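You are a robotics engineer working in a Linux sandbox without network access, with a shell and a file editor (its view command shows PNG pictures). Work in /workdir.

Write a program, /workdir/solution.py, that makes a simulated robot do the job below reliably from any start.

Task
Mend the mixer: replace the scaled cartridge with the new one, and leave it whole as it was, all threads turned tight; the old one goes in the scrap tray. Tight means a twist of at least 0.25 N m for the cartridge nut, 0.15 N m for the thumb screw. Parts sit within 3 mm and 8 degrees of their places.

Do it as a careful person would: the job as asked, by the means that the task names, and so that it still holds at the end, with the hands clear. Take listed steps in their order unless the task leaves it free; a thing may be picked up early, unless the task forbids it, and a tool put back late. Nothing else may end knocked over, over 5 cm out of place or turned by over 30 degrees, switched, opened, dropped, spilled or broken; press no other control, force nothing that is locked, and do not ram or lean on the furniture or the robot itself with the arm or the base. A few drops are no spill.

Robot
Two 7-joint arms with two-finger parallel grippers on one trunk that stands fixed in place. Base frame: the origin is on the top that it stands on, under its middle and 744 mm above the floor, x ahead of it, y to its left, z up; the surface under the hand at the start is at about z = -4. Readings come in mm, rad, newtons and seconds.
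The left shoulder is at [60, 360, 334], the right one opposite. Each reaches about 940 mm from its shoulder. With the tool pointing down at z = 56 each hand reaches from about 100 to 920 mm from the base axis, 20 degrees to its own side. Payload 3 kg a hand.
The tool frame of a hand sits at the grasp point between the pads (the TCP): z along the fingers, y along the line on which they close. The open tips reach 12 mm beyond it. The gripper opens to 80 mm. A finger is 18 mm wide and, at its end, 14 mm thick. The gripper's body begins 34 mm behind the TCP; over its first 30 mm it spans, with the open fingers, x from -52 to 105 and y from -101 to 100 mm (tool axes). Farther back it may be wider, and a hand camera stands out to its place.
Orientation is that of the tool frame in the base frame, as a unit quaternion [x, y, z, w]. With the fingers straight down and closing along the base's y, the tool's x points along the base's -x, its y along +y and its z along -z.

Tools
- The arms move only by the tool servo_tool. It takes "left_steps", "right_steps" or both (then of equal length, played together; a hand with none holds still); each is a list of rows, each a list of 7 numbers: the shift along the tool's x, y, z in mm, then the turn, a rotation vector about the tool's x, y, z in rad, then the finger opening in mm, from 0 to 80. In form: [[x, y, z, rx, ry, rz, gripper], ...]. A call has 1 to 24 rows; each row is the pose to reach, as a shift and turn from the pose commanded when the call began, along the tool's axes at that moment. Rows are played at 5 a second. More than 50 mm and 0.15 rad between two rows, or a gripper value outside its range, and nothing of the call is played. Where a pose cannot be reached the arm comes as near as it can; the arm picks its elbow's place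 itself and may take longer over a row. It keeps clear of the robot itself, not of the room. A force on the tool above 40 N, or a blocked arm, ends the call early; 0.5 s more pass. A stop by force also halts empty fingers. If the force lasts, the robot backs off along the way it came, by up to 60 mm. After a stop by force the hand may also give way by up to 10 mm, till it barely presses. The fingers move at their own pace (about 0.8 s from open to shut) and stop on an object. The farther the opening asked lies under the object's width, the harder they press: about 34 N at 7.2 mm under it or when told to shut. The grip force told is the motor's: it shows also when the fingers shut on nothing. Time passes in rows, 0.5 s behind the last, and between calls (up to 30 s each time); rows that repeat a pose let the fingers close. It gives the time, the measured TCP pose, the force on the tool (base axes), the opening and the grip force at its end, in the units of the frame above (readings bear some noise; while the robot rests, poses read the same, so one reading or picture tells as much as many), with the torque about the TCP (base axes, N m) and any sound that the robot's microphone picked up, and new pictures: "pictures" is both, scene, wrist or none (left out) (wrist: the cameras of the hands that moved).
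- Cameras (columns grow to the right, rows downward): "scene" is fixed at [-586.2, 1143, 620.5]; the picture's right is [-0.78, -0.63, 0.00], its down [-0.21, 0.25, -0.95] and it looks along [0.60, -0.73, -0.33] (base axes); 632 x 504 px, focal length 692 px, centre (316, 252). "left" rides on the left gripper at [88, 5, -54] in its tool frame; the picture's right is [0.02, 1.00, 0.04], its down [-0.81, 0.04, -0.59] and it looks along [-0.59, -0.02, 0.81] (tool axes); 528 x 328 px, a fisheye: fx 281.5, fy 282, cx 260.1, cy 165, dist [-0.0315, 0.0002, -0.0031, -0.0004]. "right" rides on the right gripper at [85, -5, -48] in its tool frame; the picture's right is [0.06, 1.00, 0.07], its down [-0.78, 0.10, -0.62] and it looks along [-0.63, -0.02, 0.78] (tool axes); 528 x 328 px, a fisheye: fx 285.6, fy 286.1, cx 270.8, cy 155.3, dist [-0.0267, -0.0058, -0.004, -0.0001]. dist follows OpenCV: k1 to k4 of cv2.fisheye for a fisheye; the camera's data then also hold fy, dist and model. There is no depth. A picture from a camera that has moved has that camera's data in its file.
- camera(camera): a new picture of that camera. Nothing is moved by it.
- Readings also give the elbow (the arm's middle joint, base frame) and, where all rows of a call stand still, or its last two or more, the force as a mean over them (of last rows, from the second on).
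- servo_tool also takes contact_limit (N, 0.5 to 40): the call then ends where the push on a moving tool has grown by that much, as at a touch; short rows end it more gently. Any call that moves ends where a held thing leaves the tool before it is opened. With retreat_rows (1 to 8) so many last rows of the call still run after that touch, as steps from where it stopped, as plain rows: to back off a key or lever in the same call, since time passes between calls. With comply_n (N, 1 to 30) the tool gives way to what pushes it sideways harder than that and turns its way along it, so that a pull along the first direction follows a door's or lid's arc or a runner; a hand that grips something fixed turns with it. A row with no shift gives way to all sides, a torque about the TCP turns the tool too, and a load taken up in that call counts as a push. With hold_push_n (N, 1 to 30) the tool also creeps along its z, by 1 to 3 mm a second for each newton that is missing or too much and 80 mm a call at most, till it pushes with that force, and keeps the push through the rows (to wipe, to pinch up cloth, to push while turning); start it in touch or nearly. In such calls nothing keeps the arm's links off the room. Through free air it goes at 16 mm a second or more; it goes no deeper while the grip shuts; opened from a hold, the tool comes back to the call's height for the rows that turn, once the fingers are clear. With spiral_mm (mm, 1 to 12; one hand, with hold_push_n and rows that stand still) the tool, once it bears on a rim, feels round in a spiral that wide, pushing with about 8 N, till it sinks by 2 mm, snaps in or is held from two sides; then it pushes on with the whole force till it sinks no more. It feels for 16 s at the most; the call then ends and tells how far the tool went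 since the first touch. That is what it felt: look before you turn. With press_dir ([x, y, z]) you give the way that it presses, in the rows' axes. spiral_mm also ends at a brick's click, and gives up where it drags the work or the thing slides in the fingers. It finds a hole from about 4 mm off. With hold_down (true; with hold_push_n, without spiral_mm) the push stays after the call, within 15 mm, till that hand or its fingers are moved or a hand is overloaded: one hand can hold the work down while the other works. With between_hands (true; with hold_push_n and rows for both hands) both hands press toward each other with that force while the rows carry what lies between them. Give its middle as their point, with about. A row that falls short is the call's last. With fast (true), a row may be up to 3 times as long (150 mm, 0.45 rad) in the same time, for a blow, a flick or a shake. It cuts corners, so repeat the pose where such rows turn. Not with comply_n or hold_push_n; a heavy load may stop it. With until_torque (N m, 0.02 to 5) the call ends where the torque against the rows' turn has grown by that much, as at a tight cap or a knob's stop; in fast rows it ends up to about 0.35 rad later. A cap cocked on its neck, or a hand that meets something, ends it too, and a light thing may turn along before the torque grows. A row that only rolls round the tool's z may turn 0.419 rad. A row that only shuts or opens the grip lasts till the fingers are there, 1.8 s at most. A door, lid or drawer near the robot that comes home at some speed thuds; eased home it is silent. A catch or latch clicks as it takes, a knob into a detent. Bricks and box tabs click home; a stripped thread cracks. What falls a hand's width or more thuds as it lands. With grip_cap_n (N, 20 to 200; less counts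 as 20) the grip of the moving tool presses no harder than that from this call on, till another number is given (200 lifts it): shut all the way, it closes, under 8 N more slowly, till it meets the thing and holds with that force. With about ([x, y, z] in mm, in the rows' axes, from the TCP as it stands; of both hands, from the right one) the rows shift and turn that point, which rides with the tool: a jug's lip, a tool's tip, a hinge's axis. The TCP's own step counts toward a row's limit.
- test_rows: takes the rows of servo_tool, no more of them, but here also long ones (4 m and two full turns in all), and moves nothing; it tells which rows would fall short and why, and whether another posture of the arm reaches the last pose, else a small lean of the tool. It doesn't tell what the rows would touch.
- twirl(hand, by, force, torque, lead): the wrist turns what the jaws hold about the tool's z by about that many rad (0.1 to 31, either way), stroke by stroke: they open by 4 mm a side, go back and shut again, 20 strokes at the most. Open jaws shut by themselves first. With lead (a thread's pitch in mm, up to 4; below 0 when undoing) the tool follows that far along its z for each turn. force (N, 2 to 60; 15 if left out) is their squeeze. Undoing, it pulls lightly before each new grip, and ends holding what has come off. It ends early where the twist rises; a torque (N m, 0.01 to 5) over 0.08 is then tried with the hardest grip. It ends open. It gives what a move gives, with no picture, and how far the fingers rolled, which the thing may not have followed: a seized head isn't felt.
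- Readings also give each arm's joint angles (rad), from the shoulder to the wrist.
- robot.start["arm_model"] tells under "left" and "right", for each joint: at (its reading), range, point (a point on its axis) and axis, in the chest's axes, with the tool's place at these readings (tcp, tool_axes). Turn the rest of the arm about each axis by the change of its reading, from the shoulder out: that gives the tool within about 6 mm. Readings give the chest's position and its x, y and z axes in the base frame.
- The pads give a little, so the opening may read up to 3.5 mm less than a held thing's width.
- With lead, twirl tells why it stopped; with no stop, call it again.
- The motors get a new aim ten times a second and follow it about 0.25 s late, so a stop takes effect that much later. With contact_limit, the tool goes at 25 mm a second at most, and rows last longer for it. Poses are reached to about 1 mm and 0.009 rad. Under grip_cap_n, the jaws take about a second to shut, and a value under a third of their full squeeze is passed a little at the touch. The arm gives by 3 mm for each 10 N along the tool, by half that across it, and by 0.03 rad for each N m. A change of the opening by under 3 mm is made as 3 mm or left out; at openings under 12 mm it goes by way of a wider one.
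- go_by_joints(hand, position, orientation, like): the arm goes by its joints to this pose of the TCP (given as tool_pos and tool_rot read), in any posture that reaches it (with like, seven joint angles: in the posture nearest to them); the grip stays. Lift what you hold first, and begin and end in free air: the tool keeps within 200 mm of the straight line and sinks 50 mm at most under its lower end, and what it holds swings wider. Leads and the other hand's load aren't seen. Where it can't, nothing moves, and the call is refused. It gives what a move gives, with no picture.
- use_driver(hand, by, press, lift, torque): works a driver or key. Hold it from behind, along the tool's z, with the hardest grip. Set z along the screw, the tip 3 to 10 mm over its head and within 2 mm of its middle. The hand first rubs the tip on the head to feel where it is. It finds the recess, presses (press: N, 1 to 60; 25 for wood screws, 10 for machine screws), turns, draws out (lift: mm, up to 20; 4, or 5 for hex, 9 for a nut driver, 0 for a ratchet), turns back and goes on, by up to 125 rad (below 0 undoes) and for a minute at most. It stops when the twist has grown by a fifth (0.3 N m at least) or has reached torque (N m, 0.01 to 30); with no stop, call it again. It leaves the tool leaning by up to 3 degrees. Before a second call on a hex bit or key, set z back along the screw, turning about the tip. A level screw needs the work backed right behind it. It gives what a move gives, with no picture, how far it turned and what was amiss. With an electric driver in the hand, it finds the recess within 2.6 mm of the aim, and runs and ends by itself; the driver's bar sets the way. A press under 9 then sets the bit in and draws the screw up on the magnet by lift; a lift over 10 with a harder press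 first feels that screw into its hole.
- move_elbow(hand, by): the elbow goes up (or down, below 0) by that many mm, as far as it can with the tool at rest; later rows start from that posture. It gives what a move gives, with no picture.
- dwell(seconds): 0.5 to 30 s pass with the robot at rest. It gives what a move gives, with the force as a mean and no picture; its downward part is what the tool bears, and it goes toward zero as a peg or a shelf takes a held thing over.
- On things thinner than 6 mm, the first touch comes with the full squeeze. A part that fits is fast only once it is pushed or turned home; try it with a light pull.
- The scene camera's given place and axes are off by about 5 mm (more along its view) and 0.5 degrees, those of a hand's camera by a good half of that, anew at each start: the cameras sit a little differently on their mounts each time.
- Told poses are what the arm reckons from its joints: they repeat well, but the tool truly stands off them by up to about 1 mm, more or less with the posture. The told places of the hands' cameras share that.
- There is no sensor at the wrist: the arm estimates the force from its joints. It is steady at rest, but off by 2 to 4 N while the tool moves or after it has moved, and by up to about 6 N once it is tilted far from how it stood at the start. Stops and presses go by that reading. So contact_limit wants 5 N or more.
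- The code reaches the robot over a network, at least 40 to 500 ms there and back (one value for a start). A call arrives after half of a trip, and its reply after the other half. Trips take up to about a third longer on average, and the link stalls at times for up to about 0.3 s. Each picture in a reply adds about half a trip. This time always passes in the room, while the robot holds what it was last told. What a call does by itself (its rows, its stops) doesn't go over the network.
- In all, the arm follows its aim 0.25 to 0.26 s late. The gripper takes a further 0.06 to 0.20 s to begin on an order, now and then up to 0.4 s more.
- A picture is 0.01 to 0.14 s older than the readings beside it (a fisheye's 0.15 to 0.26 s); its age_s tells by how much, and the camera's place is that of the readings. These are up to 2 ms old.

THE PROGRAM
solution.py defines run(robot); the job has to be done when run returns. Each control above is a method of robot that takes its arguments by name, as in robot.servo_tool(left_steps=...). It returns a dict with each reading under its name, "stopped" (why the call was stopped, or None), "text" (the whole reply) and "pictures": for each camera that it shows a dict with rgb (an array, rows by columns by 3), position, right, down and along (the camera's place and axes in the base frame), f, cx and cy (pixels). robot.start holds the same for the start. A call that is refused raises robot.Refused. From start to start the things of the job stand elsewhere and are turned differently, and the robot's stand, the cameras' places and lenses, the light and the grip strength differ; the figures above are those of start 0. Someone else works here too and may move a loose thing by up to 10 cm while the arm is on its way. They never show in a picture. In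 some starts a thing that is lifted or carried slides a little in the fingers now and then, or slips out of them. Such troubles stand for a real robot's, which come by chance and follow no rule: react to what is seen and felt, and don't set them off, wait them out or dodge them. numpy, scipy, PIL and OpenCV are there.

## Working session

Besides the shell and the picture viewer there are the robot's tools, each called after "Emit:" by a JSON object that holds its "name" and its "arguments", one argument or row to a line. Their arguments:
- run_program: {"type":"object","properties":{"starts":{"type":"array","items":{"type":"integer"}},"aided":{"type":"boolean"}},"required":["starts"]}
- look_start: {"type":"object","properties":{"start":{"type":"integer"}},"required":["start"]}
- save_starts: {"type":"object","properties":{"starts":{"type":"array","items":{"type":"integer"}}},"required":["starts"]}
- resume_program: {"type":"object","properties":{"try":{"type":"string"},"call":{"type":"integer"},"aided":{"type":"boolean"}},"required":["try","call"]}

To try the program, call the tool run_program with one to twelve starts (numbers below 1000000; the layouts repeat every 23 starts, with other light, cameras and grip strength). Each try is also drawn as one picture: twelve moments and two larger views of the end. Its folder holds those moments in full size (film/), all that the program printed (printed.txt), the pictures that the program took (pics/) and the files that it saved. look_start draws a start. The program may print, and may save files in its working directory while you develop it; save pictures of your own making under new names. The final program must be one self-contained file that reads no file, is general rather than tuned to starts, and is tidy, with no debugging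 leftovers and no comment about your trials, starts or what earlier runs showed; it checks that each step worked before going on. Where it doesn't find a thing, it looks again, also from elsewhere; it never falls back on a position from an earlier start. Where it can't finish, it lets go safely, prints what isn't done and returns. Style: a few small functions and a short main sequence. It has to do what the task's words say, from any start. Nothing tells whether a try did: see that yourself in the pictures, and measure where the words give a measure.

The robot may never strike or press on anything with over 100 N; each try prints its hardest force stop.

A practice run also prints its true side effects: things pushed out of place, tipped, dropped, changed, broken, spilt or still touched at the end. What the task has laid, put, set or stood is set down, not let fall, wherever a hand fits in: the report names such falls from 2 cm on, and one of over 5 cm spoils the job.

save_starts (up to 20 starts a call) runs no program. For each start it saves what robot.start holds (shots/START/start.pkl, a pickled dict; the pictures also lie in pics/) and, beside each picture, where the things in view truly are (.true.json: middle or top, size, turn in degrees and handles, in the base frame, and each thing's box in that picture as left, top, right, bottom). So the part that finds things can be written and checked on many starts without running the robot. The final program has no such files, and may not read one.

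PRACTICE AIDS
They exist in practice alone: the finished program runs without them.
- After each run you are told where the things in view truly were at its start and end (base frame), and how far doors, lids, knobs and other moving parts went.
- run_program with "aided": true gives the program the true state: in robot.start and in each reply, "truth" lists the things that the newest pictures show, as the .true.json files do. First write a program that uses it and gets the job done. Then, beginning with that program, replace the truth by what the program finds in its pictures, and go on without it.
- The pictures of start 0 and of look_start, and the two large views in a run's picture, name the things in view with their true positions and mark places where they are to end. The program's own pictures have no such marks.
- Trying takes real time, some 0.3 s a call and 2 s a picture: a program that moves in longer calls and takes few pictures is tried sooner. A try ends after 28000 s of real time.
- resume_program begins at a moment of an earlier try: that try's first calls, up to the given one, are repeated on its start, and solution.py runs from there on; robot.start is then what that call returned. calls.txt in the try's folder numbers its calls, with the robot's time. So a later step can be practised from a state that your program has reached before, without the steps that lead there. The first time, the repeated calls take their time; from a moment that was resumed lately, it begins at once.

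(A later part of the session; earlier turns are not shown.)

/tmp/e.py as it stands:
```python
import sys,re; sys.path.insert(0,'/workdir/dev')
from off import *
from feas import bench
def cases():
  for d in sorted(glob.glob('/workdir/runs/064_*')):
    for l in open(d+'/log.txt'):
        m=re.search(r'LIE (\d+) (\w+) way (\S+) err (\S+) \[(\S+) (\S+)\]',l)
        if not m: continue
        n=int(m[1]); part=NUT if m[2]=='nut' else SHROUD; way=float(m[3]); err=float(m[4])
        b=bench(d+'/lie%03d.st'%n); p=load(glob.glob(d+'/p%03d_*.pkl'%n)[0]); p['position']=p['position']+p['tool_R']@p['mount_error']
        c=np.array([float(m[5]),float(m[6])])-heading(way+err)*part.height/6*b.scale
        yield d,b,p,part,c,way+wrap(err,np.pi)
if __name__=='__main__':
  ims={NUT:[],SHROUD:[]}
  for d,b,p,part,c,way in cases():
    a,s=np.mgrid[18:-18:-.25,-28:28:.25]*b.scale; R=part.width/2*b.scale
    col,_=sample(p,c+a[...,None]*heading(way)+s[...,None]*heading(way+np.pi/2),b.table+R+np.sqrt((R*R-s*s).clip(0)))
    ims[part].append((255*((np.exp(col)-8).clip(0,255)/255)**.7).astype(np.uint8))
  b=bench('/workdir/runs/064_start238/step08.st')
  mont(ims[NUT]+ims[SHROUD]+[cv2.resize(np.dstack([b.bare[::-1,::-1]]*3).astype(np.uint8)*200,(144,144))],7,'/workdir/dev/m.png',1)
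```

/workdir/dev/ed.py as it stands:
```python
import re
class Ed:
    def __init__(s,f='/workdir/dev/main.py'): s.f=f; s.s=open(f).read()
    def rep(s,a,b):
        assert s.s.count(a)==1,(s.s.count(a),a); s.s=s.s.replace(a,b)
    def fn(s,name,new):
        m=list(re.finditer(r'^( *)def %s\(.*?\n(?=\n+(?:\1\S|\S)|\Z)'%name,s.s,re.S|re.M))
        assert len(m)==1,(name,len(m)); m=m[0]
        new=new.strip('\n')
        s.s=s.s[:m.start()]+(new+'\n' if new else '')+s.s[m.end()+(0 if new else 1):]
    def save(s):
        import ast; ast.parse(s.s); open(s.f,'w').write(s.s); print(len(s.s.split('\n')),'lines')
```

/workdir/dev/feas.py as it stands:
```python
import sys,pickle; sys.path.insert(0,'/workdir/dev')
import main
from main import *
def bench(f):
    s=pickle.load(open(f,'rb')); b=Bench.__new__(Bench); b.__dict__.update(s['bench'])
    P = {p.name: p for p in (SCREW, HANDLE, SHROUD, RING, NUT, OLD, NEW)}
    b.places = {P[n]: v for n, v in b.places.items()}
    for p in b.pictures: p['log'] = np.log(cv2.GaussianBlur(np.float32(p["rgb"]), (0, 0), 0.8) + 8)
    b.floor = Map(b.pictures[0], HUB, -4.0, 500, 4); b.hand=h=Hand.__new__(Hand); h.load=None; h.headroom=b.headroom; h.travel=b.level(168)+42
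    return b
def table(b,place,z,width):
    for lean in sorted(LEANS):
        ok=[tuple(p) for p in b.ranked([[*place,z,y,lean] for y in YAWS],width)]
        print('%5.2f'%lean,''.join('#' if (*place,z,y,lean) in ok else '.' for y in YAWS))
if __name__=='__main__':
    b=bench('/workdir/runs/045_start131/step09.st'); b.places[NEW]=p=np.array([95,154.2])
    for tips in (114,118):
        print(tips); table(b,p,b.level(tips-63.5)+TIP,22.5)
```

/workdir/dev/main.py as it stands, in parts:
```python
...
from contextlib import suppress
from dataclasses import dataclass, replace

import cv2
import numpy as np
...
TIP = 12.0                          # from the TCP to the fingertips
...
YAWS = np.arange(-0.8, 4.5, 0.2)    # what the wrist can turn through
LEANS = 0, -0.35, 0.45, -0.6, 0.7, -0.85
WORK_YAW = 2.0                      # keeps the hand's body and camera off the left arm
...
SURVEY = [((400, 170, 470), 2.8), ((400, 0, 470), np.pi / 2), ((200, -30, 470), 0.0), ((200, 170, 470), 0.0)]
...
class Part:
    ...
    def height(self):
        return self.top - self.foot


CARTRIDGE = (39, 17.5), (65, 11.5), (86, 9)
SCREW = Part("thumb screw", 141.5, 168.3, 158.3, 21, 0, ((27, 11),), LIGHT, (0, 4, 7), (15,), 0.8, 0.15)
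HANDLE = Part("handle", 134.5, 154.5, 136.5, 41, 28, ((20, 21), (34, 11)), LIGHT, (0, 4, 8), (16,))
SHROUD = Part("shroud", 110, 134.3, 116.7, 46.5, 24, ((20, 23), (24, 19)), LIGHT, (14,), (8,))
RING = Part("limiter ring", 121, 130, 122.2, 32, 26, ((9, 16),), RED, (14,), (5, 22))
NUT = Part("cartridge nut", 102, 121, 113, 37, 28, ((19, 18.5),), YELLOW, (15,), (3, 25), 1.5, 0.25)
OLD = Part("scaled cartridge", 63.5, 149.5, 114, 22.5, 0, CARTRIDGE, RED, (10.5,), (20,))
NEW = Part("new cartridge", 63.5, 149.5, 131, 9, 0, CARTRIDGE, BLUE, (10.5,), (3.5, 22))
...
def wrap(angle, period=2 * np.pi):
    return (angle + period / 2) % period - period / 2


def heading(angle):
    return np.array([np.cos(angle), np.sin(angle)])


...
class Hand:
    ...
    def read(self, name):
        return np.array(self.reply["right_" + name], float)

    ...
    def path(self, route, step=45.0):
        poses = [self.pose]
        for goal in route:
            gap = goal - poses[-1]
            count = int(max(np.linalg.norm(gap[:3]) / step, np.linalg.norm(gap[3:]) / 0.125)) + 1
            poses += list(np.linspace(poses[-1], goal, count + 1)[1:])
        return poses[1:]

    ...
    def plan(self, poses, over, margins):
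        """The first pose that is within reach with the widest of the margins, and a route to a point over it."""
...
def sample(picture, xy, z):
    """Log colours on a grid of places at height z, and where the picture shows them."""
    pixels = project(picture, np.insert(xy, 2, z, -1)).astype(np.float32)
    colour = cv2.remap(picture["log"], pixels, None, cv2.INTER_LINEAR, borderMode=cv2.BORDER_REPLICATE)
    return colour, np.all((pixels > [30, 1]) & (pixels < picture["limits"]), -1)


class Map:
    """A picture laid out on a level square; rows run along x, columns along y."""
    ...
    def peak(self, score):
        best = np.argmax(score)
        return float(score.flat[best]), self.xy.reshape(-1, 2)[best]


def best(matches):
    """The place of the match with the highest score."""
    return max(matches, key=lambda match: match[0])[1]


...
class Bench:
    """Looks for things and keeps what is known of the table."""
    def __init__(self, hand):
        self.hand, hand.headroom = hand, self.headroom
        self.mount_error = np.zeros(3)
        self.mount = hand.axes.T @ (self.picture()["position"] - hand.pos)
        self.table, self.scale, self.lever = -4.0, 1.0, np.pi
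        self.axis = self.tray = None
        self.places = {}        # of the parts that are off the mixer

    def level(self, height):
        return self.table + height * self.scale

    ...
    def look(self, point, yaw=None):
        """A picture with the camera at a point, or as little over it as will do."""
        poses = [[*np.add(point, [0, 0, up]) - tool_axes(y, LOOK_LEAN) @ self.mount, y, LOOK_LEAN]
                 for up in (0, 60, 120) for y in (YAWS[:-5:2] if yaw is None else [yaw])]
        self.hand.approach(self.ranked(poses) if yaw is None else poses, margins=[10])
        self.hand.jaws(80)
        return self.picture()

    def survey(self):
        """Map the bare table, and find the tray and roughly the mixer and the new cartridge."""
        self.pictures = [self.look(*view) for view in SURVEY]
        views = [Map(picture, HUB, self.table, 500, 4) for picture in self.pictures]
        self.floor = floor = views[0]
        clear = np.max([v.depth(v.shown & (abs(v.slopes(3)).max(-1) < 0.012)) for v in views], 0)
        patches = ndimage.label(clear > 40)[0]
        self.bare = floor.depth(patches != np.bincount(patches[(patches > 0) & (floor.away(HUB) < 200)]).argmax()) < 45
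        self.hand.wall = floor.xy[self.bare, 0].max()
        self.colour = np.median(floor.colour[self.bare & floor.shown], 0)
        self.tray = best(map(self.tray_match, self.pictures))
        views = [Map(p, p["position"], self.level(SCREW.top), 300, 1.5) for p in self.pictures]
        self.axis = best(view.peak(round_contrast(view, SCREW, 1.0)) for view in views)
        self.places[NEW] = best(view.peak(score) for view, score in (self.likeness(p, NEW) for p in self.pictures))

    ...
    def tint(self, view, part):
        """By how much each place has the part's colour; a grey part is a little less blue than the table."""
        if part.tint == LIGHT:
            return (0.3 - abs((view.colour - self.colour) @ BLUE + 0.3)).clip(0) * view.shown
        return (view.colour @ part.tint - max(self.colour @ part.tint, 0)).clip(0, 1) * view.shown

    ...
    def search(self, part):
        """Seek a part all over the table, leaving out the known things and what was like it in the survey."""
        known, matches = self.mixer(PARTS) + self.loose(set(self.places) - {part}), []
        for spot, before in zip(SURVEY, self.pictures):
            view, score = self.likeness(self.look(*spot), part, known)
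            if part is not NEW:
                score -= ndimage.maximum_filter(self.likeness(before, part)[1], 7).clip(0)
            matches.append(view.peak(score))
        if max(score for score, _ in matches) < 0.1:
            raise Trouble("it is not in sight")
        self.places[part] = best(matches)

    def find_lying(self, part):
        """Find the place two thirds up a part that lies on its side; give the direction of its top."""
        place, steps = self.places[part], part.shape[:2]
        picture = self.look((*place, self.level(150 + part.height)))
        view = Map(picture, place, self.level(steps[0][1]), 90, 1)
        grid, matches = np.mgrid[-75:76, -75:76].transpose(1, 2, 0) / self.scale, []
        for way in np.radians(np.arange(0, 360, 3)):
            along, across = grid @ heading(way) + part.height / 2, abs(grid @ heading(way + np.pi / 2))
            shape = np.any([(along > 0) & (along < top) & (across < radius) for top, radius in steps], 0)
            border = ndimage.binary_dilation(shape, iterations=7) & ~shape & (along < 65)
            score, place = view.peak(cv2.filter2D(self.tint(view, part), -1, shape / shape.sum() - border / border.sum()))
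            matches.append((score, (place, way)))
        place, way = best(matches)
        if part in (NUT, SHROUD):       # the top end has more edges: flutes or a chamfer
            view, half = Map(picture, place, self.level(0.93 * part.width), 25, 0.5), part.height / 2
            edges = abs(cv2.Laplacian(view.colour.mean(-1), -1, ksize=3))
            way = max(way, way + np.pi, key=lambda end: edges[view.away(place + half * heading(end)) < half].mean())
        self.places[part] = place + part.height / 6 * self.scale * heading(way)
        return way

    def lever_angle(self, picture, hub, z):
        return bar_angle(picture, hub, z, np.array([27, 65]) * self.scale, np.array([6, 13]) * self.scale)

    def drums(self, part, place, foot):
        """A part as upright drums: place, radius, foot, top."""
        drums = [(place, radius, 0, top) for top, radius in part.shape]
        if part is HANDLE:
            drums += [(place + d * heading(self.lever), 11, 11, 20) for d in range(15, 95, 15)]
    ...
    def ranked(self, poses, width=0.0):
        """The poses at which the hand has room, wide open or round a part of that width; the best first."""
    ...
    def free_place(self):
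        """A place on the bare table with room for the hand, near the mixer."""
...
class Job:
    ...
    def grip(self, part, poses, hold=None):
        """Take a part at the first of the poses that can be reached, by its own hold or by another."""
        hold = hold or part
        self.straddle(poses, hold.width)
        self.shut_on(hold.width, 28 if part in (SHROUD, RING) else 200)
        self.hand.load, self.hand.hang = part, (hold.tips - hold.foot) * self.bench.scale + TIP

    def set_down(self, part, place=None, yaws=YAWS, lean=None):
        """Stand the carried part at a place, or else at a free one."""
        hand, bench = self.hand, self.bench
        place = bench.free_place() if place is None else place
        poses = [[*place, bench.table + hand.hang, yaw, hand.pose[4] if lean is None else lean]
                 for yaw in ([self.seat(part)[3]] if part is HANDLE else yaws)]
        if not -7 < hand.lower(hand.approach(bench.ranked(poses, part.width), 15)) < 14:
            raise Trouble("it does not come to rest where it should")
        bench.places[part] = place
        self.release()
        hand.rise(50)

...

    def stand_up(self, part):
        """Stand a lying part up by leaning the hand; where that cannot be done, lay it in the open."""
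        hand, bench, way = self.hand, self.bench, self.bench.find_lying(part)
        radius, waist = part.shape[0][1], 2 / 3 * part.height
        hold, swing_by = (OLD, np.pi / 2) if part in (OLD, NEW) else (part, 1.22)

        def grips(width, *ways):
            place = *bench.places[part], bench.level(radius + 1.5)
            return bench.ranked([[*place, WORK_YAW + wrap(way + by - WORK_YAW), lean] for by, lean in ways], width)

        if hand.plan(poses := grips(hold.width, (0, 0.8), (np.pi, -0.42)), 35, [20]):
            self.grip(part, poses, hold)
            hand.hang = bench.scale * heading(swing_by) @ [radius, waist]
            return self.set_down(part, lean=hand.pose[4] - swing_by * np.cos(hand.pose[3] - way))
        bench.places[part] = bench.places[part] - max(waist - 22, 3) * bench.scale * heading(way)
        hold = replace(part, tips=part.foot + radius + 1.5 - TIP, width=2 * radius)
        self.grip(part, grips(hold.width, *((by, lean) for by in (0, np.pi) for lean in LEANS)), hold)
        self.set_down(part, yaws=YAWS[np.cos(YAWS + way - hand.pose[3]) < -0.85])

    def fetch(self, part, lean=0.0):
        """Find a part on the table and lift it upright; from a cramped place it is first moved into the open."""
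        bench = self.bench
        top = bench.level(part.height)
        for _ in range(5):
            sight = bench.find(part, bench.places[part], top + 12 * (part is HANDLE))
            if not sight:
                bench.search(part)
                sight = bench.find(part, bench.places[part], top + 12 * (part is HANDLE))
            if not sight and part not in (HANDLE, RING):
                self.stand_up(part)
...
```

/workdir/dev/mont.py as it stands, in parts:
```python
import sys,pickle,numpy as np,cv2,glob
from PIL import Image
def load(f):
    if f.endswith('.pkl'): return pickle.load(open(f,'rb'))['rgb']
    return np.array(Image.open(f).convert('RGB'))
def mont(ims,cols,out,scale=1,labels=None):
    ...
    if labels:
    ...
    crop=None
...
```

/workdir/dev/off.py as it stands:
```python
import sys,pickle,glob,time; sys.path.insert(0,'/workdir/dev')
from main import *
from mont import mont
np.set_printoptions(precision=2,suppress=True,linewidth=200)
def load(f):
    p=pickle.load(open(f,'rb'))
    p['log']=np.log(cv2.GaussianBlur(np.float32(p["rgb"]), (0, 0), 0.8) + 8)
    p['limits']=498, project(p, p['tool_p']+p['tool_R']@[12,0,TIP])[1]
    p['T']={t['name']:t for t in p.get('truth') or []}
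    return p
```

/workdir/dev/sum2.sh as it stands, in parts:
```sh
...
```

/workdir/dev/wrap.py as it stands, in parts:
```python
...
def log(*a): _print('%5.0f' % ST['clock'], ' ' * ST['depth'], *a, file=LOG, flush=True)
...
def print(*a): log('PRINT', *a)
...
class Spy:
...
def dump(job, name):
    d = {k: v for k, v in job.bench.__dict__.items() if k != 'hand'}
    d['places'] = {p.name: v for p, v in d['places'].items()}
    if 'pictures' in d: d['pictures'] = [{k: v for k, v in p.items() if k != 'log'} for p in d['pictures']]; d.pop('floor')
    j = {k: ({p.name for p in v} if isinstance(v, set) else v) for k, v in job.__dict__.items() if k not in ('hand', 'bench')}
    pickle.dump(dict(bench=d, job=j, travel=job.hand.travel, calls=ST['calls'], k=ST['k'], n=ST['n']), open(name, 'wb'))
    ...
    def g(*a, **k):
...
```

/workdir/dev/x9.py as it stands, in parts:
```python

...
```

View /workdir/dev/m.png

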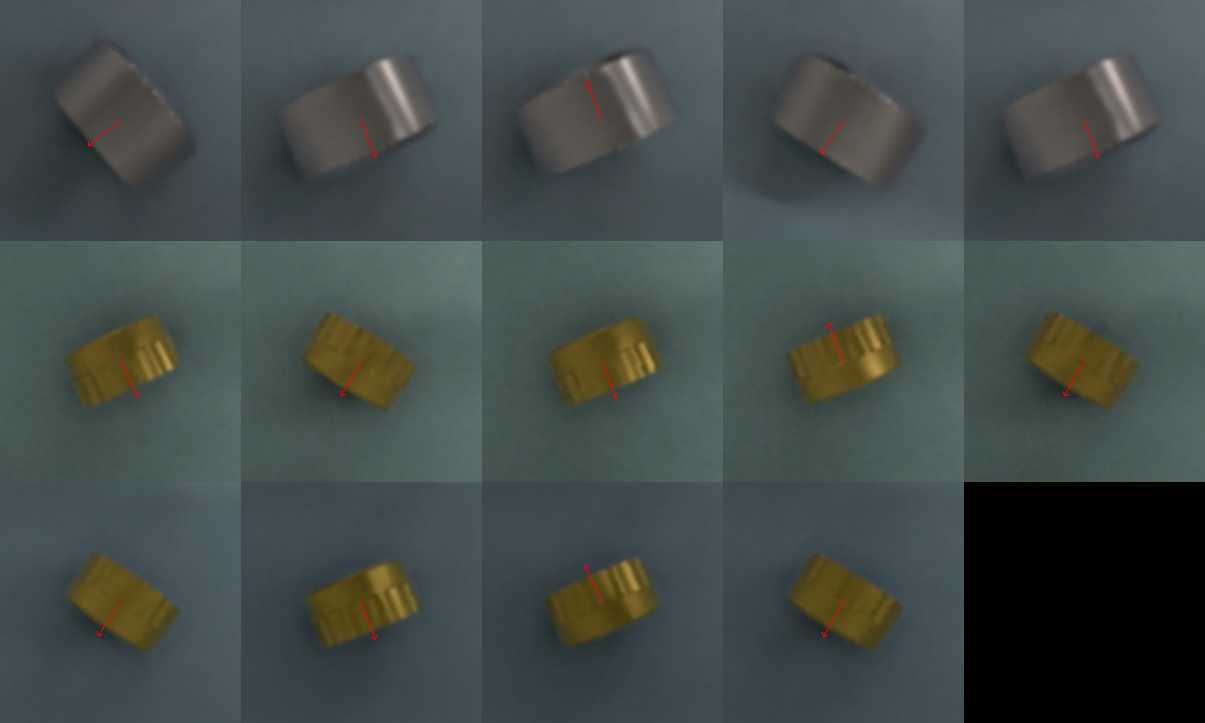

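```bash
cd /workdir; cat > /tmp/e5.py <<'E'
exec(open('/tmp/e.py').read().split("if __name__")[0])
C=[(part.name,b.table,b.scale,p,c,way) for d,b,p,part,c,way in cases()]
for s,part,nm in (('242',SHROUD,'tap shroud'),('239',NUT,'cartridge nut'),('271',NUT,'cartridge nut')):
    d='/workdir/runs/066_start'+s; b=bench(d+'/step10.st'); k=0
    fs=sorted(glob.glob(d+'/p*_again.pkl')); ns=[int(f.split('/p')[-1][:3]) for f in fs]
    for f,n in zip(fs,ns):
        if not(n-3 in ns and n-4 not in ns): continue
        p=load(f); t=p['T'].get(nm)
        if not t or t['tilt']<80: continue
        p['position']=p['position']+p['tool_R']@p['mount_error']
        if np.linalg.norm(p['position'][:2]-t['centre'][:2])>30: continue
        b.look=lambda *a:p; b.places[part]=p['position'][:2]
        way=b.find_lying(part); c=b.places[part]-part.height/6*b.scale*heading(way)
        if 5.2<way<6: way-=np.pi
        C.append((part.name,b.table,b.scale,p,c,way)); k+=1
        if k==5: break
pickle.dump(C,open('/tmp/C.pkl','wb'))
E
python3 /tmp/e5.py; cat > /tmp/e6.py <<'E'
import sys,re; sys.path.insert(0,'/workdir/dev')
from off import *
C=pickle.load(open('/tmp/C.pkl','rb'))
def patch(c,w,lo,hi,wd):
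    nm,table,sc,p,c,way=c; part=NUT if 'nut' in nm else SHROUD; R=part.width/2*sc; w=way+w
    a,s=np.mgrid[lo*part.height:hi*part.height:.5,-wd*part.width/2:wd*part.width/2:.5]*sc
    return sample(p,c+a[...,None]*heading(w)+s[...,None]*heading(w+np.pi/2),table+R+np.sqrt((R*R-s*s).clip(0)))[0]
F={'ac2':lambda g:abs(np.diff(g.mean(-1),2,axis=1)).mean(),'ac2s':lambda g:abs(np.diff(ndimage.gaussian_filter(g.mean(-1),1),2,axis=1)).mean(),
'sqL':lambda g:np.sqrt(abs(ndimage.gaussian_laplace(g.mean(-1),1))).mean(),'mix':lambda g:abs(ndimage.gaussian_filter(g.mean(-1),1,order=1,mode='nearest')).mean(),
'al':lambda g:np.sqrt(np.linalg.norm(np.diff(g,axis=0).mean(1),axis=-1)).mean()}
for lo,hi,wd in((0,.4,.9),(0,.65,.9),(0.2,.65,.8),(0.45,.7,.8),(0.5,.7,.7),(0.5,.65,.9)):
  for n,f in F.items():
    print(lo,hi,wd,n,end=': ')
    for nm in ('cartridge nut','shroud'):
        r=np.sort([f(patch(c,0,lo,hi,wd))/f(patch(c,np.pi,lo,hi,wd)) for c in C if c[0]==nm]); print(r[:4],end=' ')
    print()
E
python3 /tmp/e6.py
```

```text
0 0.4 0.9 ac2: [1.6  1.81 1.82 1.87] [0.59 0.63 0.68 0.69] 
0 0.4 0.9 ac2s: [1.77 1.94 2.12 2.21] [0.6  0.62 0.62 0.66] 
0 0.4 0.9 sqL: [1.09 1.13 1.18 1.2 ] [0.61 0.65 0.75 0.75] 
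0 0.4 0.9 mix: [0.71 0.74 0.79 0.85] [0.37 0.44 0.44 0.47] 
0 0.4 0.9 al: [0.53 0.58 0.62 0.65] [0.31 0.35 0.38 0.43] 
0 0.65 0.9 ac2: [1.39 1.61 1.64 1.82] [0.74 0.75 0.8  0.8 ] 
0 0.65 0.9 ac2s: [1.59 1.82 1.99 2.18] [0.65 0.7  0.74 0.76] 
0 0.65 0.9 sqL: [0.92 0.97 1.02 1.09] [0.95 0.96 0.99 0.99] 
0 0.65 0.9 mix: [0.8  0.86 0.92 0.93] [0.77 0.84 0.91 0.93] 
0 0.65 0.9 al: [0.84 0.85 0.87 0.88] [0.68 0.68 0.69 0.82] 
0.2 0.65 0.8 ac2: [1.45 1.65 1.67 1.68] [0.65 0.73 0.73 0.75] 
0.2 0.65 0.8 ac2s: [1.84 1.89 2.18 2.27] [0.52 0.58 0.68 0.69] 
0.2 0.65 0.8 sqL: [0.88 0.94 0.96 1.01] [0.89 0.92 0.99 0.99] 
0.2 0.65 0.8 mix: [0.85 0.96 1.03 1.16] [0.69 0.76 0.89 0.9 ] 
0.2 0.65 0.8 al: [0.73 0.82 0.84 0.85] [0.62 0.67 0.68 0.85] 
0.45 0.7 0.8 ac2: [0.79 0.86 0.93 1.  ] [0.4  0.48 1.23 1.39] 
0.45 0.7 0.8 ac2s: [0.93 1.01 1.08 1.27] [0.26 0.32 1.44 1.44] 
0.45 0.7 0.8 sqL: [0.65 0.66 0.83 0.84] [0.68 0.68 0.91 1.45] 
0.45 0.7 0.8 mix: [0.58 0.75 0.84 1.22] [0.35 0.36 1.35 2.12] 
0.45 0.7 0.8 al: [0.72 0.8  0.9  0.91] [0.69 0.7  0.74 1.  ] 
0.5 0.7 0.7 ac2: [0.58 0.7  0.75 0.76] [0.46 0.5  0.94 1.46] 
0.5 0.7 0.7 ac2s: [0.63 0.68 0.84 0.91] [0.33 0.38 0.98 1.54] 
0.5 0.7 0.7 sqL: [0.53 0.59 0.72 0.76] [0.53 0.55 1.15 1.41] 
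0.5 0.7 0.7 mix: [0.43 0.53 0.79 0.97] [0.24 0.26 1.54 2.32] 
0.5 0.7 0.7 al: [0.55 0.68 0.84 0.84] [0.56 0.57 0.78 1.04] 
0.5 0.65 0.9 ac2: [0.54 0.76 0.79 0.92] [0.41 0.5  0.96 1.3 ] 
0.5 0.65 0.9 ac2s: [0.56 0.79 0.9  1.06] [0.29 0.38 1.   1.35] 
0.5 0.65 0.9 sqL: [0.48 0.57 0.78 0.81] [0.53 0.55 1.2  1.54] 
0.5 0.65 0.9 mix: [0.46 0.59 0.84 1.06] [0.23 0.24 1.72 2.19] 
0.5 0.65 0.9 al: [0.53 0.7  0.85 0.95] [0.58 0.58 0.85 1.07] 
```

```bash
cd /workdir; cat > /tmp/p.py <<'E'
import sys; sys.path.insert(0,'/workdir/dev')
from ed import Ed
e=Ed()
e.fn('find_lying','''
    def find_lying(self, part):
        """Find the place two thirds up a part that lies on its side; give the direction of its top."""
        place, steps, (length, radius) = self.places[part], part.shape[:2], part.shape[0]
        picture = self.look((*place, self.level(150 + part.height)))
        view = Map(picture, place, self.level(radius), 90, 1)
        grid, matches = np.mgrid[-75:76, -75:76].transpose(1, 2, 0) / self.scale, []
        for way in np.radians(np.arange(0, 360, 3)):
            along, across = grid @ heading(way) + length / 2, abs(grid @ heading(way + np.pi / 2))
            shape = np.any([(along > 0) & (along < top) & (across < side) for top, side in steps], 0)
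            border = ndimage.binary_dilation(shape, iterations=7) & ~shape & (along < 65)
            score, place = view.peak(cv2.filter2D(self.tint(view, part), -1, shape / shape.sum() - border / border.sum()))
            matches.append((score, (place, way)))
        place, way = best(matches)

        def texture(end):
            """How much the flutes of the nut's top, or the facets of the shroud's, show at one end."""
            along, across = np.mgrid[-5:0:0.5, -0.85 * radius:0.85 * radius:0.5]
            xy = np.dstack([along + part.height - length / 2, across]) @ [heading(end), heading(end + np.pi / 2)]
            colour = sample(picture, place + self.scale * xy, self.level(radius + np.sqrt(radius ** 2 - across ** 2)))[0]
            return abs(np.diff(ndimage.gaussian_filter(colour.mean(-1), 1), 2)).mean()

        if part in (NUT, SHROUD):
            way = max(way, way + np.pi, key=texture)
        self.places[part] = place + (2 / 3 * part.height - length / 2) * self.scale * heading(way)
        return way
''')
e.rep('''        self.set_down(part, yaws=YAWS[np.cos(YAWS + way - hand.pose[3]) < -0.85])
''','''        place = bench.free_place()
        roomy = bench.ranked([[*place, hand.pose[2], yaw, 0.8] for yaw in YAWS], hold.width)[:1]
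        self.set_down(part, place, [y for y in YAWS for to in roomy if np.cos(y - hand.pose[3] + way - to[3]) > 0.85])
''')
e.save()
E
python3 /tmp/p.py; cat > /tmp/e6.py <<'E'
import sys,re; sys.path.insert(0,'/workdir/dev')
from off import *
from feas import bench
C=pickle.load(open('/tmp/C.pkl','rb'))
for nm,table,sc,p,c,way in C:
    b=Bench.__new__(Bench); b.table,b.scale=table,sc; part=NUT if 'nut' in nm else SHROUD
    v=Map(p,c,table,80,2); b.colour=np.median(v.colour[v.shown],0); b.places={part:c+3}; b.look=lambda *a:p
    print(nm[-3:],'%.2f'%wrap(b.find_lying(part)-way),end=' ')
E
python3 /tmp/e6.py
```

```text
868 lines
nut -0.00 oud 0.00 oud 0.05 oud -0.00 nut -0.00 nut 0.01 nut 0.01 nut -0.01 nut -0.01 oud -0.05 oud -0.05 oud -0.00 nut 0.00 nut 0.00 nut -0.00 oud 0.01 oud -0.00 oud -0.06 nut 0.01 nut -0.00 nut 0.05 oud 0.00 oud -0.00 oud -0.00 nut 0.00 nut 0.00 oud 0.00 oud -0.00 oud 3.14 oud -0.05 oud -3.14 oud 0.05 oud 0.05 oud -3.14 nut 0.00 nut -0.00 nut 0.00 nut 0.00 nut -0.00 nut -0.00 nut 0.00 nut 0.00 nut -0.00 
```

```bash
cd /workdir; sed -n '/STEP 13/,$p' runs/066_start271/log.txt | cut -c1-200 | head -24; grep -B3 -A8 "no way" runs/066_start271/log.txt | head -14 | cut -c1-220; grep MEASURED runs/066_start271/log.txt
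```

```text
 1317  STEP 13 refit shroud call 827
 1317    find shroud, [325.5 -70.0], 14.56
 1330      -> ([330.9 -81.9], {}) 
 1330      TRUE [331.0, -82.0, 2.0] yaw -96.0 tilt 0 err [-0.12 0.12]
 1347    STOP stopped in row 10 (right hand): the held thing left the tool; the commanded pose is now the measured one
 1347    TROUBLE in approach the held thing left the tool [250.4 29.6 44.2 1.99 0.00] open 10.6 call 847 
 1347  PRINT refit shroud: the held thing left the tool
 1347  recover shroud
 1362    lower -> -4.07 
 1363   feel -> -4.07 
 1363   search shroud
 1396     FELL found [262.5 -94.0]
 1396     TRUE FELL shroud unseen
 1396    find shroud, [262.5 -94.0], 14.56
 1414    search shroud
 1449      FELL found [261.0 -88.0]
 1449      TRUE FELL shroud unseen
 1449    find shroud, [261.0 -88.0], 14.56
 1467    stand_up shroud
 1472     find_lying -> 3.93 
 1474        TROUBLE in approach no way to reach it [283.0 -43.6 73.4 1.20 0.50] open 60.8 call 942 
 1474  PRINT refit shroud: no way to reach it
 1474  recover shroud
 1476    find shroud, [265.3 -78.7], 14.56
  504  INJECT lay cartridge nut 2.54
  505     unwind 
  507      ELBOW [28.8, -250.0, 639.8] [2.615, 0.328, -1.826, 2.709, -0.298, 0.447, 1.656]
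  511     TROUBLE in approach no way to reach it [300.8 19.6 330.3 2.00 -0.00] open 60.5 call 307 
  515  STEP 8 scrap scaled cartridge call 309
  523   find_tray -> [162.0 -79.0] 
  553    lower -> 3.14 
  574   find_tray -> [162.0 -79.0] 
  574  STEP 9 refit new cartridge call 347
  574    find new cartridge, [283.5 302.0], 74.14
  584      -> ([285.6 307.2], {}) 
  584      TRUE [287.0, 307.0, 32.0] yaw 17.0 tilt 0 err [-1.38 0.25]
--
 1449    find shroud, [261.0 -88.0], 14.56
  159  MEASURED [168.2 141.8] table -8.9 scale 0.966 lever -100.0 mount [-0.81 2.99 -0.46] tray [171.0 -79.0]
```

```bash
cd /workdir; cat dev/mont.py; ls runs/066_start271/*.st | tail -8 | xargs -n1 basename | tr '\n' ' '; ls runs/066_start271/search*; cat > /tmp/v.py <<'E'
import sys,re; sys.path.insert(0,'/workdir/dev')
from off import *
d='/workdir/runs/'+sys.argv[1]
mont([load(glob.glob(d+'/p%03d_*.pkl'%int(k))[0])['rgb'] for k in sys.argv[2:]],2,'/workdir/dev/m.png',1)
E
n=$(ls runs/066_start271/search*shroud.st | sed -n 2p | grep -o 'search[0-9]*' | cut -c7- | sed 's/^0*//'); python3 /tmp/v.py 066_start271 $((n+1)) $((n+2)) $((n+3)) $((n+4))
```

```text
import sys,pickle,numpy as np,cv2,glob
from PIL import Image
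def load(f):
    if f.endswith('.pkl'): return pickle.load(open(f,'rb'))['rgb']
    return np.array(Image.open(f).convert('RGB'))
def mont(ims,cols,out,scale=1,labels=None):
    ims=[cv2.resize(i,None,fx=scale,fy=scale,interpolation=cv2.INTER_CUBIC) for i in ims]
    if labels:
        for i,l in zip(ims,labels): cv2.putText(i,str(l),(3,14),0,0.45,(255,255,0),1)
    h=max(i.shape[0] for i in ims); w=max(i.shape[1] for i in ims)
    ims=[np.pad(i,((0,h-i.shape[0]),(0,w-i.shape[1]),(0,0))) for i in ims]
    while len(ims)%cols: ims.append(ims[0]*0)
    Image.fromarray(np.vstack([np.hstack(ims[i:i+cols]) for i in range(0,len(ims),cols)])).save(out)
if __name__=='__main__':
    cols=int(sys.argv[1]); sc=float(sys.argv[2]); fs=sys.argv[3:]
    crop=None
    if fs[0].startswith('c='): crop=list(map(int,fs[0][2:].split(','))); fs=fs[1:]
    ims=[load(f) for f in fs]
    if crop: ims=[np.ascontiguousarray(i[crop[1]:crop[3],crop[0]:crop[2]]) for i in ims]
    ims=[(255*(i/255.)**0.75).astype(np.uint8) for i in ims]
    mont(ims,cols,'/workdir/dev/m.png',sc,[f.split('/')[-1] for f in fs])
step07.st step08.st step09.st step10.st step11.st step12.st step13.st step14.st runs/066_start271/search007_shroud.st
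runs/066_start271/search017_cartridge-nut.st
runs/066_start271/search028_cartridge-nut.st
runs/066_start271/search039_cartridge-nut.st
runs/066_start271/search050_cartridge-nut.st
runs/066_start271/search058_cartridge-nut.st
runs/066_start271/search066_shroud.st
runs/066_start271/search073_shroud.st
runs/066_start271/search084_shroud.st
runs/066_start271/search095_shroud.st
runs/066_start271/search106_shroud.st
```

View /workdir/dev/m.png

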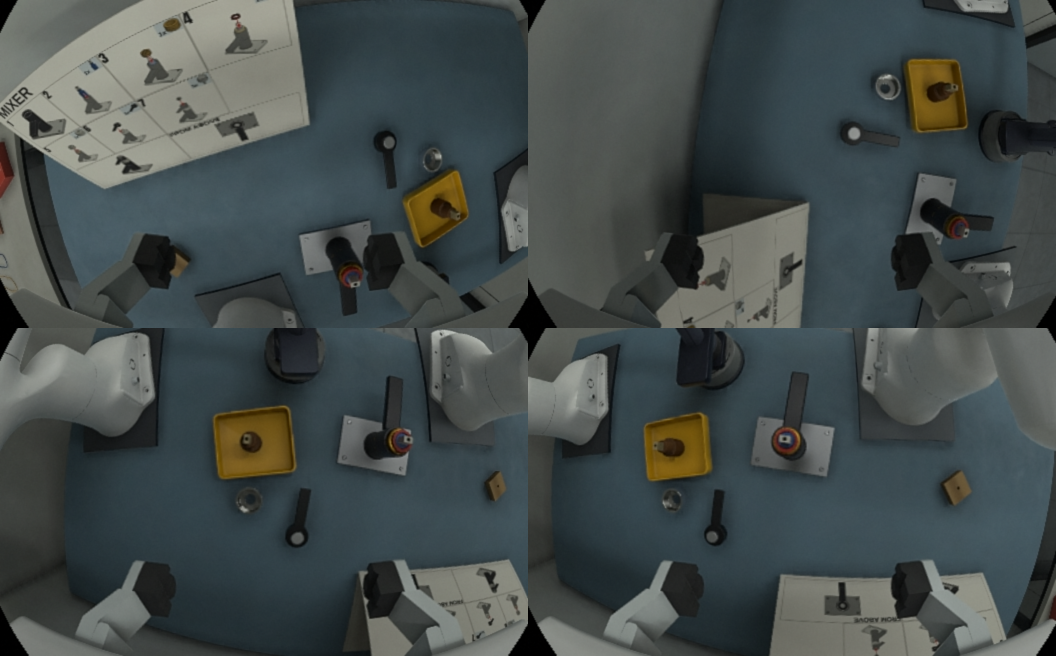

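```bash
cd /workdir; cat > dev/slips.py <<'E'
import glob,re,sys,collections
tot=0; C=collections.defaultdict(list)
for f in sorted(glob.glob('/workdir/runs/*/log.txt')):
    run=f.split('/')[3]
    if int(run[:3])<int(sys.argv[1]): continue
    L=open(f).read().split('\n'); inj=-99; 
    for i,l in enumerate(L):
        if 'INJECT' in l: inj=i
        if 'PRINT' in l and 'left the tool' in l and 'recover' not in l and i-inj>8:
            part=re.search(r'PRINT \S+ (.*?):',l)[1]; z=re.search(r'\[(\S+) (\S+) (\S+)',L[i-1]); out='?'
            for m in L[i+1:i+25]:
                if 'STEP' in m: out='ok'; break
                if 'TRUE FELL' in m: t=re.search(r'tilt (\d+)',m); out=t[1] if t else 'unseen'; break
            C[part].append('%s/%s z%d:%s'%(run[:3],run[9:],float(z[3]) if z else 0,out))
for k,v in C.items(): print(k,len(v),', '.join(v))
E
python3 dev/slips.py 0
```

```text
handle 9 024/131 z215:41, 045/128 z174:ok, 049/122 z184:ok, 049/201 z41:0, 049/204 z147:0, 049/206 z48:unseen, 049/219 z185:0, 049/219 z185:ok, 062/257 z123:0
cartridge nut 20 024/131 z192:0, 047/204 z182:90, 047/206 z37:0, 047/206 z146:0, 047/209 z57:0, 047/209 z194:0, 047/219 z170:90, 049/122 z170:ok, 049/143 z128:90, 049/201 z171:90, 049/206 z187:0, 049/206 z188:159, 049/209 z194:0, 049/209 z194:?, 049/209 z155:?, 049/219 z172:ok, 049/219 z194:ok, 049/219 z32:0, 056/122 z33:0, 066/271 z35:unseen
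shroud 11 024/139 z53:0, 027/128 z31:0, 047/206 z176:ok, 049/209 z177:ok, 049/209 z189:ok, 056/128 z31:0, 062/271 z43:34, 062/271 z47:?, 062/271 z121:ok, 066/271 z25:0, 066/271 z44:unseen
new cartridge 11 024/143 z115:0, 045/115 z202:90, 045/122 z114:0, 047/201 z68:0, 047/204 z205:90, 047/204 z152:90, 047/209 z172:0, 047/215 z100:0, 052/228 z184:90, 062/265 z86:0, 066/219 z99:0
scaled cartridge 5 024/74 z199:0, 043/121 z200:90, 064/257 z24:90, 064/257 z6:?, 064/271 z4:?
limiter ring 6 045/126 z14:0, 047/206 z178:ok, 049/122 z183:unseen, 049/143 z182:0, 049/209 z183:0, 055/250 z35:0
```

```bash
cd /workdir; cat > /tmp/p.py <<'E'
import sys; sys.path.insert(0,'/workdir/dev')
from ed import Ed
e=Ed()
e.fn('stand_up','''
    def stand_up(self, part):
        """Stand a lying part up by leaning the hand; where that cannot be done, lay it in the open."""
        hand, bench, way = self.hand, self.bench, self.bench.find_lying(part)
        hold, swing_by = (OLD, np.pi / 2) if part in (OLD, NEW) else (part, 1.22)
        poses = self.lying_grips(part, hold.width, [(way, 0.8), (way + np.pi, -0.42)])
        if not hand.plan(poses, 35, [20]):
            return self.lay_in_the_open(part, way)
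        self.grip(part, poses, hold)
        hand.hang = bench.scale * heading(swing_by) @ [part.radius, 2 / 3 * part.height]
        self.set_down(part, lean=hand.pose[4] - swing_by * np.cos(hand.pose[3] - way))

    def lay_in_the_open(self, part, way):
        """Take a lying part by its sides, or else by its ends, and lay it with its top toward free room."""
        hand, bench = self.hand, self.bench
        bench.places[part] = bench.places[part] - max(2 / 3 * part.height - 22, 3) * bench.scale * heading(way)
        for yaw, width in (way, 2 * part.radius), (way + np.pi / 2, part.height):
            poses = self.lying_grips(part, width, [(yaw + by, lean) for by in (0, np.pi) for lean in LEANS])
            if part in (OLD, NEW) or hand.plan(poses, 35, [1]):
                break
        self.grip(part, poses, replace(part, tips=part.foot + part.radius + 1.5 - TIP, width=width))
        place = bench.free_place()
        roomy = bench.ranked([[*place, hand.pose[2], yaw, 0.8] for yaw in YAWS], width)[:1]
        self.set_down(part, place, [y for y in YAWS for to in roomy if np.cos(y - hand.pose[3] + way - to[3]) > 0.85])

    def lying_grips(self, part, width, turns):
        place = *self.bench.places[part], self.bench.level(part.radius + 1.5)
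        return self.bench.ranked([[*place, WORK_YAW + wrap(yaw - WORK_YAW), lean] for yaw, lean in turns], width)
''')
e.rep('''        return self.top - self.foot
''','''        return self.top - self.foot

    @property
    def radius(self):
        return self.shape[0][1]
''')
e.save()
E
python3 /tmp/p.py; sed -n '/ 1045 /,/STEP 12/p' runs/066_start271/log.txt | cut -c1-140 | grep -v twist | head -30
cat > dev/inj2.py <<'E'

P_DROP = {"default": 0.0, "scaled cartridge": 0.25, "new cartridge": 0.25, "shroud": 0.5, "cartridge nut": 0.5}
def tell(*a): pass
E
cat dev/main.py dev/wrap.py dev/x9.py > solution.py
```

```text
879 lines
 1045       STOP stopped in row 16 (right hand): the held thing left the tool; the commanded pose is now the measured one
 1045       TROUBLE in approach the held thing left the tool [443.0 -138.3 35.8 1.42 -0.00] open 0.0 call 675 
 1045  PRINT refit cartridge nut: the held thing left the tool
 1045  recover cartridge nut
 1058    lower -> -8.63 
 1059   feel -> -8.63 
 1059   search cartridge nut
 1077     unwind 
 1097     FELL found [441.0 -89.5]
 1097     TRUE FELL cartridge nut unseen
 1097    find cartridge nut, [441.0 -89.5], 9.45
 1112      -> ([437.5 -88.8], {}) 
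 1138   lower -> 2.09 
 1150    lower -> 4.77 
 1151   feel -> 4.77 
 1151  STEP 11 tighten cartridge nut call 739
 1271    lower -> -0.03 
 1272   feel -> -0.03 
 1272  STEP 12 refit limiter ring call 802
```

Emit:
{"name": "run_program", "arguments": {
  "starts": [242,239,271,266],
  "aided": true
}}

```text
start 242: the program ran to its end; ended at 1412 s after 835 calls; force stops 0; side effects: none; picture: runs/067_start242/film.png
truly, at the start (base frame, mm): new cartridge middle [315.0, 112.0, 41.0], turned -82.0 degrees; mixer handle middle [168.0, 124.0, 152.0], turned -104.0 degrees; tap shroud middle [203.0, 116.0, 126.0], turned -104.0 degrees; thumb screw middle [203.0, 116.0, 161.0], turned -104.0 degrees; scrap top [168.0, -102.0, -1.0], turned -105.0 degrees; leaflet middle [531.0, 282.0, 132.0], turned -100.0 degrees; screw rest middle [326.0, 451.0, 22.0], turned -122.0 degrees
truly, at the end (base frame, mm): new cartridge middle [203.0, 116.0, 110.0], turned 76.0 degrees; mixer handle middle [167.0, 125.0, 152.0], turned -104.0 degrees; tap shroud middle [203.0, 116.0, 126.0], turned -128.0 degrees; thumb screw middle [203.0, 116.0, 161.0], turned 88.0 degrees; scaled cartridge middle [168.0, -102.0, 45.0], turned -23.0 degrees; scrap top [168.0, -102.0, -1.0], turned -105.0 degrees; scrap tray middle [168.0, -102.0, 10.0], turned -105.0 degrees

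start 239: the program ran to its end; ended at 1162 s after 789 calls; force stops 0; side effects: none; picture: runs/067_start239/film.png
truly, at the start (base frame, mm): new cartridge middle [149.0, 230.0, 36.0], turned -137.0 degrees; mixer handle middle [141.0, 92.0, 131.0], turned -90.0 degrees; tap shroud middle [173.0, 92.0, 110.0], turned -90.0 degrees; thumb screw middle [173.0, 92.0, 142.0], turned 39.0 degrees; scrap top [203.0, -118.0, -1.0], turned -103.0 degrees; leaflet middle [420.0, 367.0, 117.0], turned -109.0 degrees; screw rest middle [207.0, 318.0, 19.0], turned 164.0 degrees
truly, at the end (base frame, mm): mixer handle middle [141.0, 92.0, 133.0], turned -90.0 degrees; tap shroud middle [173.0, 92.0, 112.0], turned -90.0 degrees; thumb screw middle [173.0, 92.0, 141.0], turned -74.0 degrees; scaled cartridge middle [207.0, -117.0, 39.0], turned 1.0 degrees; scrap tray middle [203.0, -118.0, 10.0], turned -103.0 degrees

start 271: the program ran to its end; ended at 1432 s after 865 calls; force stops 1, the hardest at 40 N; side effects: none; picture: runs/067_start271/film.png
truly, at the start (base frame, mm): new cartridge middle [287.0, 307.0, 32.0], turned 17.0 degrees; mixer handle middle [136.0, 147.0, 131.0], turned -100.0 degrees; tap shroud middle [168.0, 141.0, 108.0], turned -100.0 degrees; thumb screw middle [168.0, 141.0, 140.0], turned 60.0 degrees; scrap top [162.0, -74.0, -6.0], turned -85.0 degrees; leaflet middle [517.0, 324.0, 127.0], turned -94.0 degrees; screw rest middle [246.0, 452.0, 0.0], turned -149.0 degrees
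truly, at the end (base frame, mm): new cartridge middle [168.0, 141.0, 94.0], turned 79.0 degrees; mixer handle middle [136.0, 148.0, 131.0], turned -101.0 degrees; tap shroud middle [168.0, 142.0, 110.0], turned -109.0 degrees; thumb screw middle [168.0, 141.0, 140.0], turned 46.0 degrees; scaled cartridge middle [162.0, -80.0, 36.0], turned -8.0 degrees; scrap top [162.0, -74.0, -6.0], turned -85.0 degrees; scrap tray middle [162.0, -74.0, 5.0], turned -85.0 degrees

start 266: the program ran to its end; ended at 911 s after 577 calls; force stops 0; side effects: none; picture: runs/067_start266/film.png
truly, at the start (base frame, mm): new cartridge middle [132.0, 188.0, 37.0], turned 134.0 degrees; mixer handle middle [144.0, -2.0, 134.0], turned -96.0 degrees; tap shroud middle [176.0, -5.0, 112.0], turned -96.0 degrees; thumb screw middle [176.0, -5.0, 144.0], turned 103.0 degrees; scrap top [183.0, -233.0, 0.0], turned -105.0 degrees; leaflet middle [461.0, 360.0, 130.0], turned -90.0 degrees
truly, at the end (base frame, mm): mixer handle middle [144.0, -2.0, 135.0], turned -96.0 degrees; tap shroud middle [176.0, -5.0, 114.0], turned -96.0 degrees; thumb screw middle [176.0, -5.0, 143.0], turned 12.0 degrees; scaled cartridge middle [183.0, -235.0, 41.0], turned -58.0 degrees; scrap tray middle [183.0, -233.0, 11.0], turned -105.0 degrees
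```

```bash
cd /workdir; N=7 bash dev/sum2.sh 067; grep -c "" /dev/null; sed -n '/STEP 11/,/STEP 12/p' runs/066_start271/log.txt | grep twist | awk '{printf "%s/%s ",$3,$7}'; cat > /tmp/v.py <<'E'
import sys,re; sys.path.insert(0,'/workdir/dev')
from off import *
ims=[]
for a in sys.argv[1:]:
    d,k=a.split(':'); p=load(glob.glob('/workdir/runs/'+d+'/p%03d_*.pkl'%int(k))[0])
    v=Map(p,p['position'],10,36,0.25); ims.append((255*((np.exp(v.colour)-8).clip(0,255)/255)**.7).astype(np.uint8).copy()); print(list(p['T']))
mont(ims,4,'/workdir/dev/m.png',1)
E
ls runs/062_start271/*nut* runs/067_start266/*.pkl | xargs -n1 basename | tr '\n' ' '; python3 /tmp/v.py 066_start271:63 066_start271:64 066_start271:71 062_start271:$(ls runs/062_start271/p*nut* | head -1 | grep -o 'p[0-9][0-9][0-9]' | cut -c2- | sed 's/^0*//')
```

```text
== 067_start239 last: STEP 16 scrap scaled cartridge call 7 |  1161  END
 411 INJECT lay cartridge nut 1.06
 431 straddle the fingers met something [372.1 -67.7 30.3 1.80 0.96] open 60.3 
 652  = cartridge nut [377.0, -182.0, 13.0] yaw -30.0 tilt 90 [-9.0, 35.0]
== 067_start242 last: STEP 16 scrap scaled cartridge call 8 |  1411  END
 466 INJECT lay cartridge nut -1.34
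 510 INJECT lay shroud 2.34
 747  = cartridge nut [419.0, -284.0, 16.0] yaw 14.0 tilt 90 [-8.0, 40.0]
 1070  = shroud [458.0, -83.0, 21.0] yaw 44.0 tilt 90 [-8.0, 49.0]
== 067_start266 last: STEP 16 scrap scaled cartridge call 5 |   910  END
 366 approach SLIP [430.5 7.00 40.0 1.15 -0.17] open 0.0 
 370 lower SLIP [430.8 6.70 10.1 1.15 -0.17] open 0.0  <cartridge nut>
 412  = cartridge nut [446.0, 40.0, 5.0] yaw -5.0 tilt 0 [-4.0, 14.0]
== 067_start271 last: STEP 16 scrap scaled cartridge call 8 |  1431  END
 459 INJECT lay cartridge nut 1.05
 506 INJECT lay shroud -0.94
 537 approach SLIP [166.8 69.1 168.8 2.20 -0.48] open 0.0  <scaled cartridge>
 719  = cartridge nut [434.0, -139.0, 9.0] yaw 150.0 tilt 90 [-13.0, 30.0]
 1050  = shroud [343.0, -95.0, 13.0] yaw -143.0 tilt 90 [-19.0, 45.0]
 1161  = shroud [410.0, -117.0, 2.0] yaw -109.0 tilt 0 [-10.0, 13.0]
0
-0.01/115.6 0.07/114.3 0.03/114.4 0.04/112.2 -0.01/111.5 0.40/113.5 0.50/111.4 p010_nut.pkl p011_nut.pkl p012_nut.pkl search012_cartridge-nut.st p001_screw.pkl p002_screw.pkl p003_screw.pkl p004_screw.pkl p005_screw.pkl p006_screw.pkl p007_search.pkl p008_search.pkl p009_search.pkl p010_search.pkl p011_scaled.pkl p012_scaled.pkl p013_new.pkl p014_nut.pkl p015_nut.pkl p016_ring.pkl p017_shroud.pkl p018_handle.pkl p019_scaled.pkl []
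['new cartridge', 'limiter ring', 'mixer handle', 'tap shroud', 'thumb screw', 'scrap', 'scrap tray', 'leaflet']
[]
['new cartridge', 'limiter ring', 'mixer handle', 'cartridge nut', 'tap shroud', 'thumb screw', 'scrap', 'scrap tray', 'leaflet']
```

View /workdir/dev/m.png

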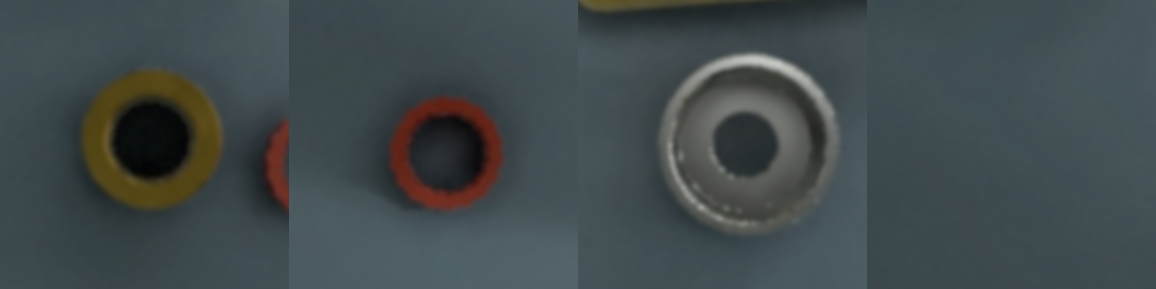

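```bash
cd /workdir; cat > /tmp/p.py <<'E'
import sys; sys.path.insert(0,'/workdir/dev')
from ed import Ed
e=Ed()
e.rep('''from dataclasses import dataclass, replace
''','''from dataclasses import dataclass, replace
from itertools import cycle
''')
e.rep('''        self.places = {}        # of the parts that are off the mixer
''','''        self.places = {}        # of the parts that are off the mixer
        self.shifts = cycle([(0, 0, 0), (-30, 60, 20), (-30, -60, 20)])     # each survey looks from elsewhere
''')
e.rep('''        self.pictures = [self.look(*view) for view in SURVEY]
''','''        shift = next(self.shifts)
        self.spots = [(np.add(point, shift), yaw) for point, yaw in SURVEY]
        self.pictures = [self.look(*spot) for spot in self.spots]
''')
e.rep("zip(SURVEY, self.pictures)","zip(self.spots, self.pictures)")
e.save()
E
python3 /tmp/p.py; sed -i "s/if k != 'hand'}/if k not in ('hand', 'shifts')}/" dev/wrap.py; cp dev/main.py dev/main_v9.py; cat dev/main.py dev/wrap.py > solution.py && echo "def tell(*a): pass" >> solution.py
```

```text
883 lines
```

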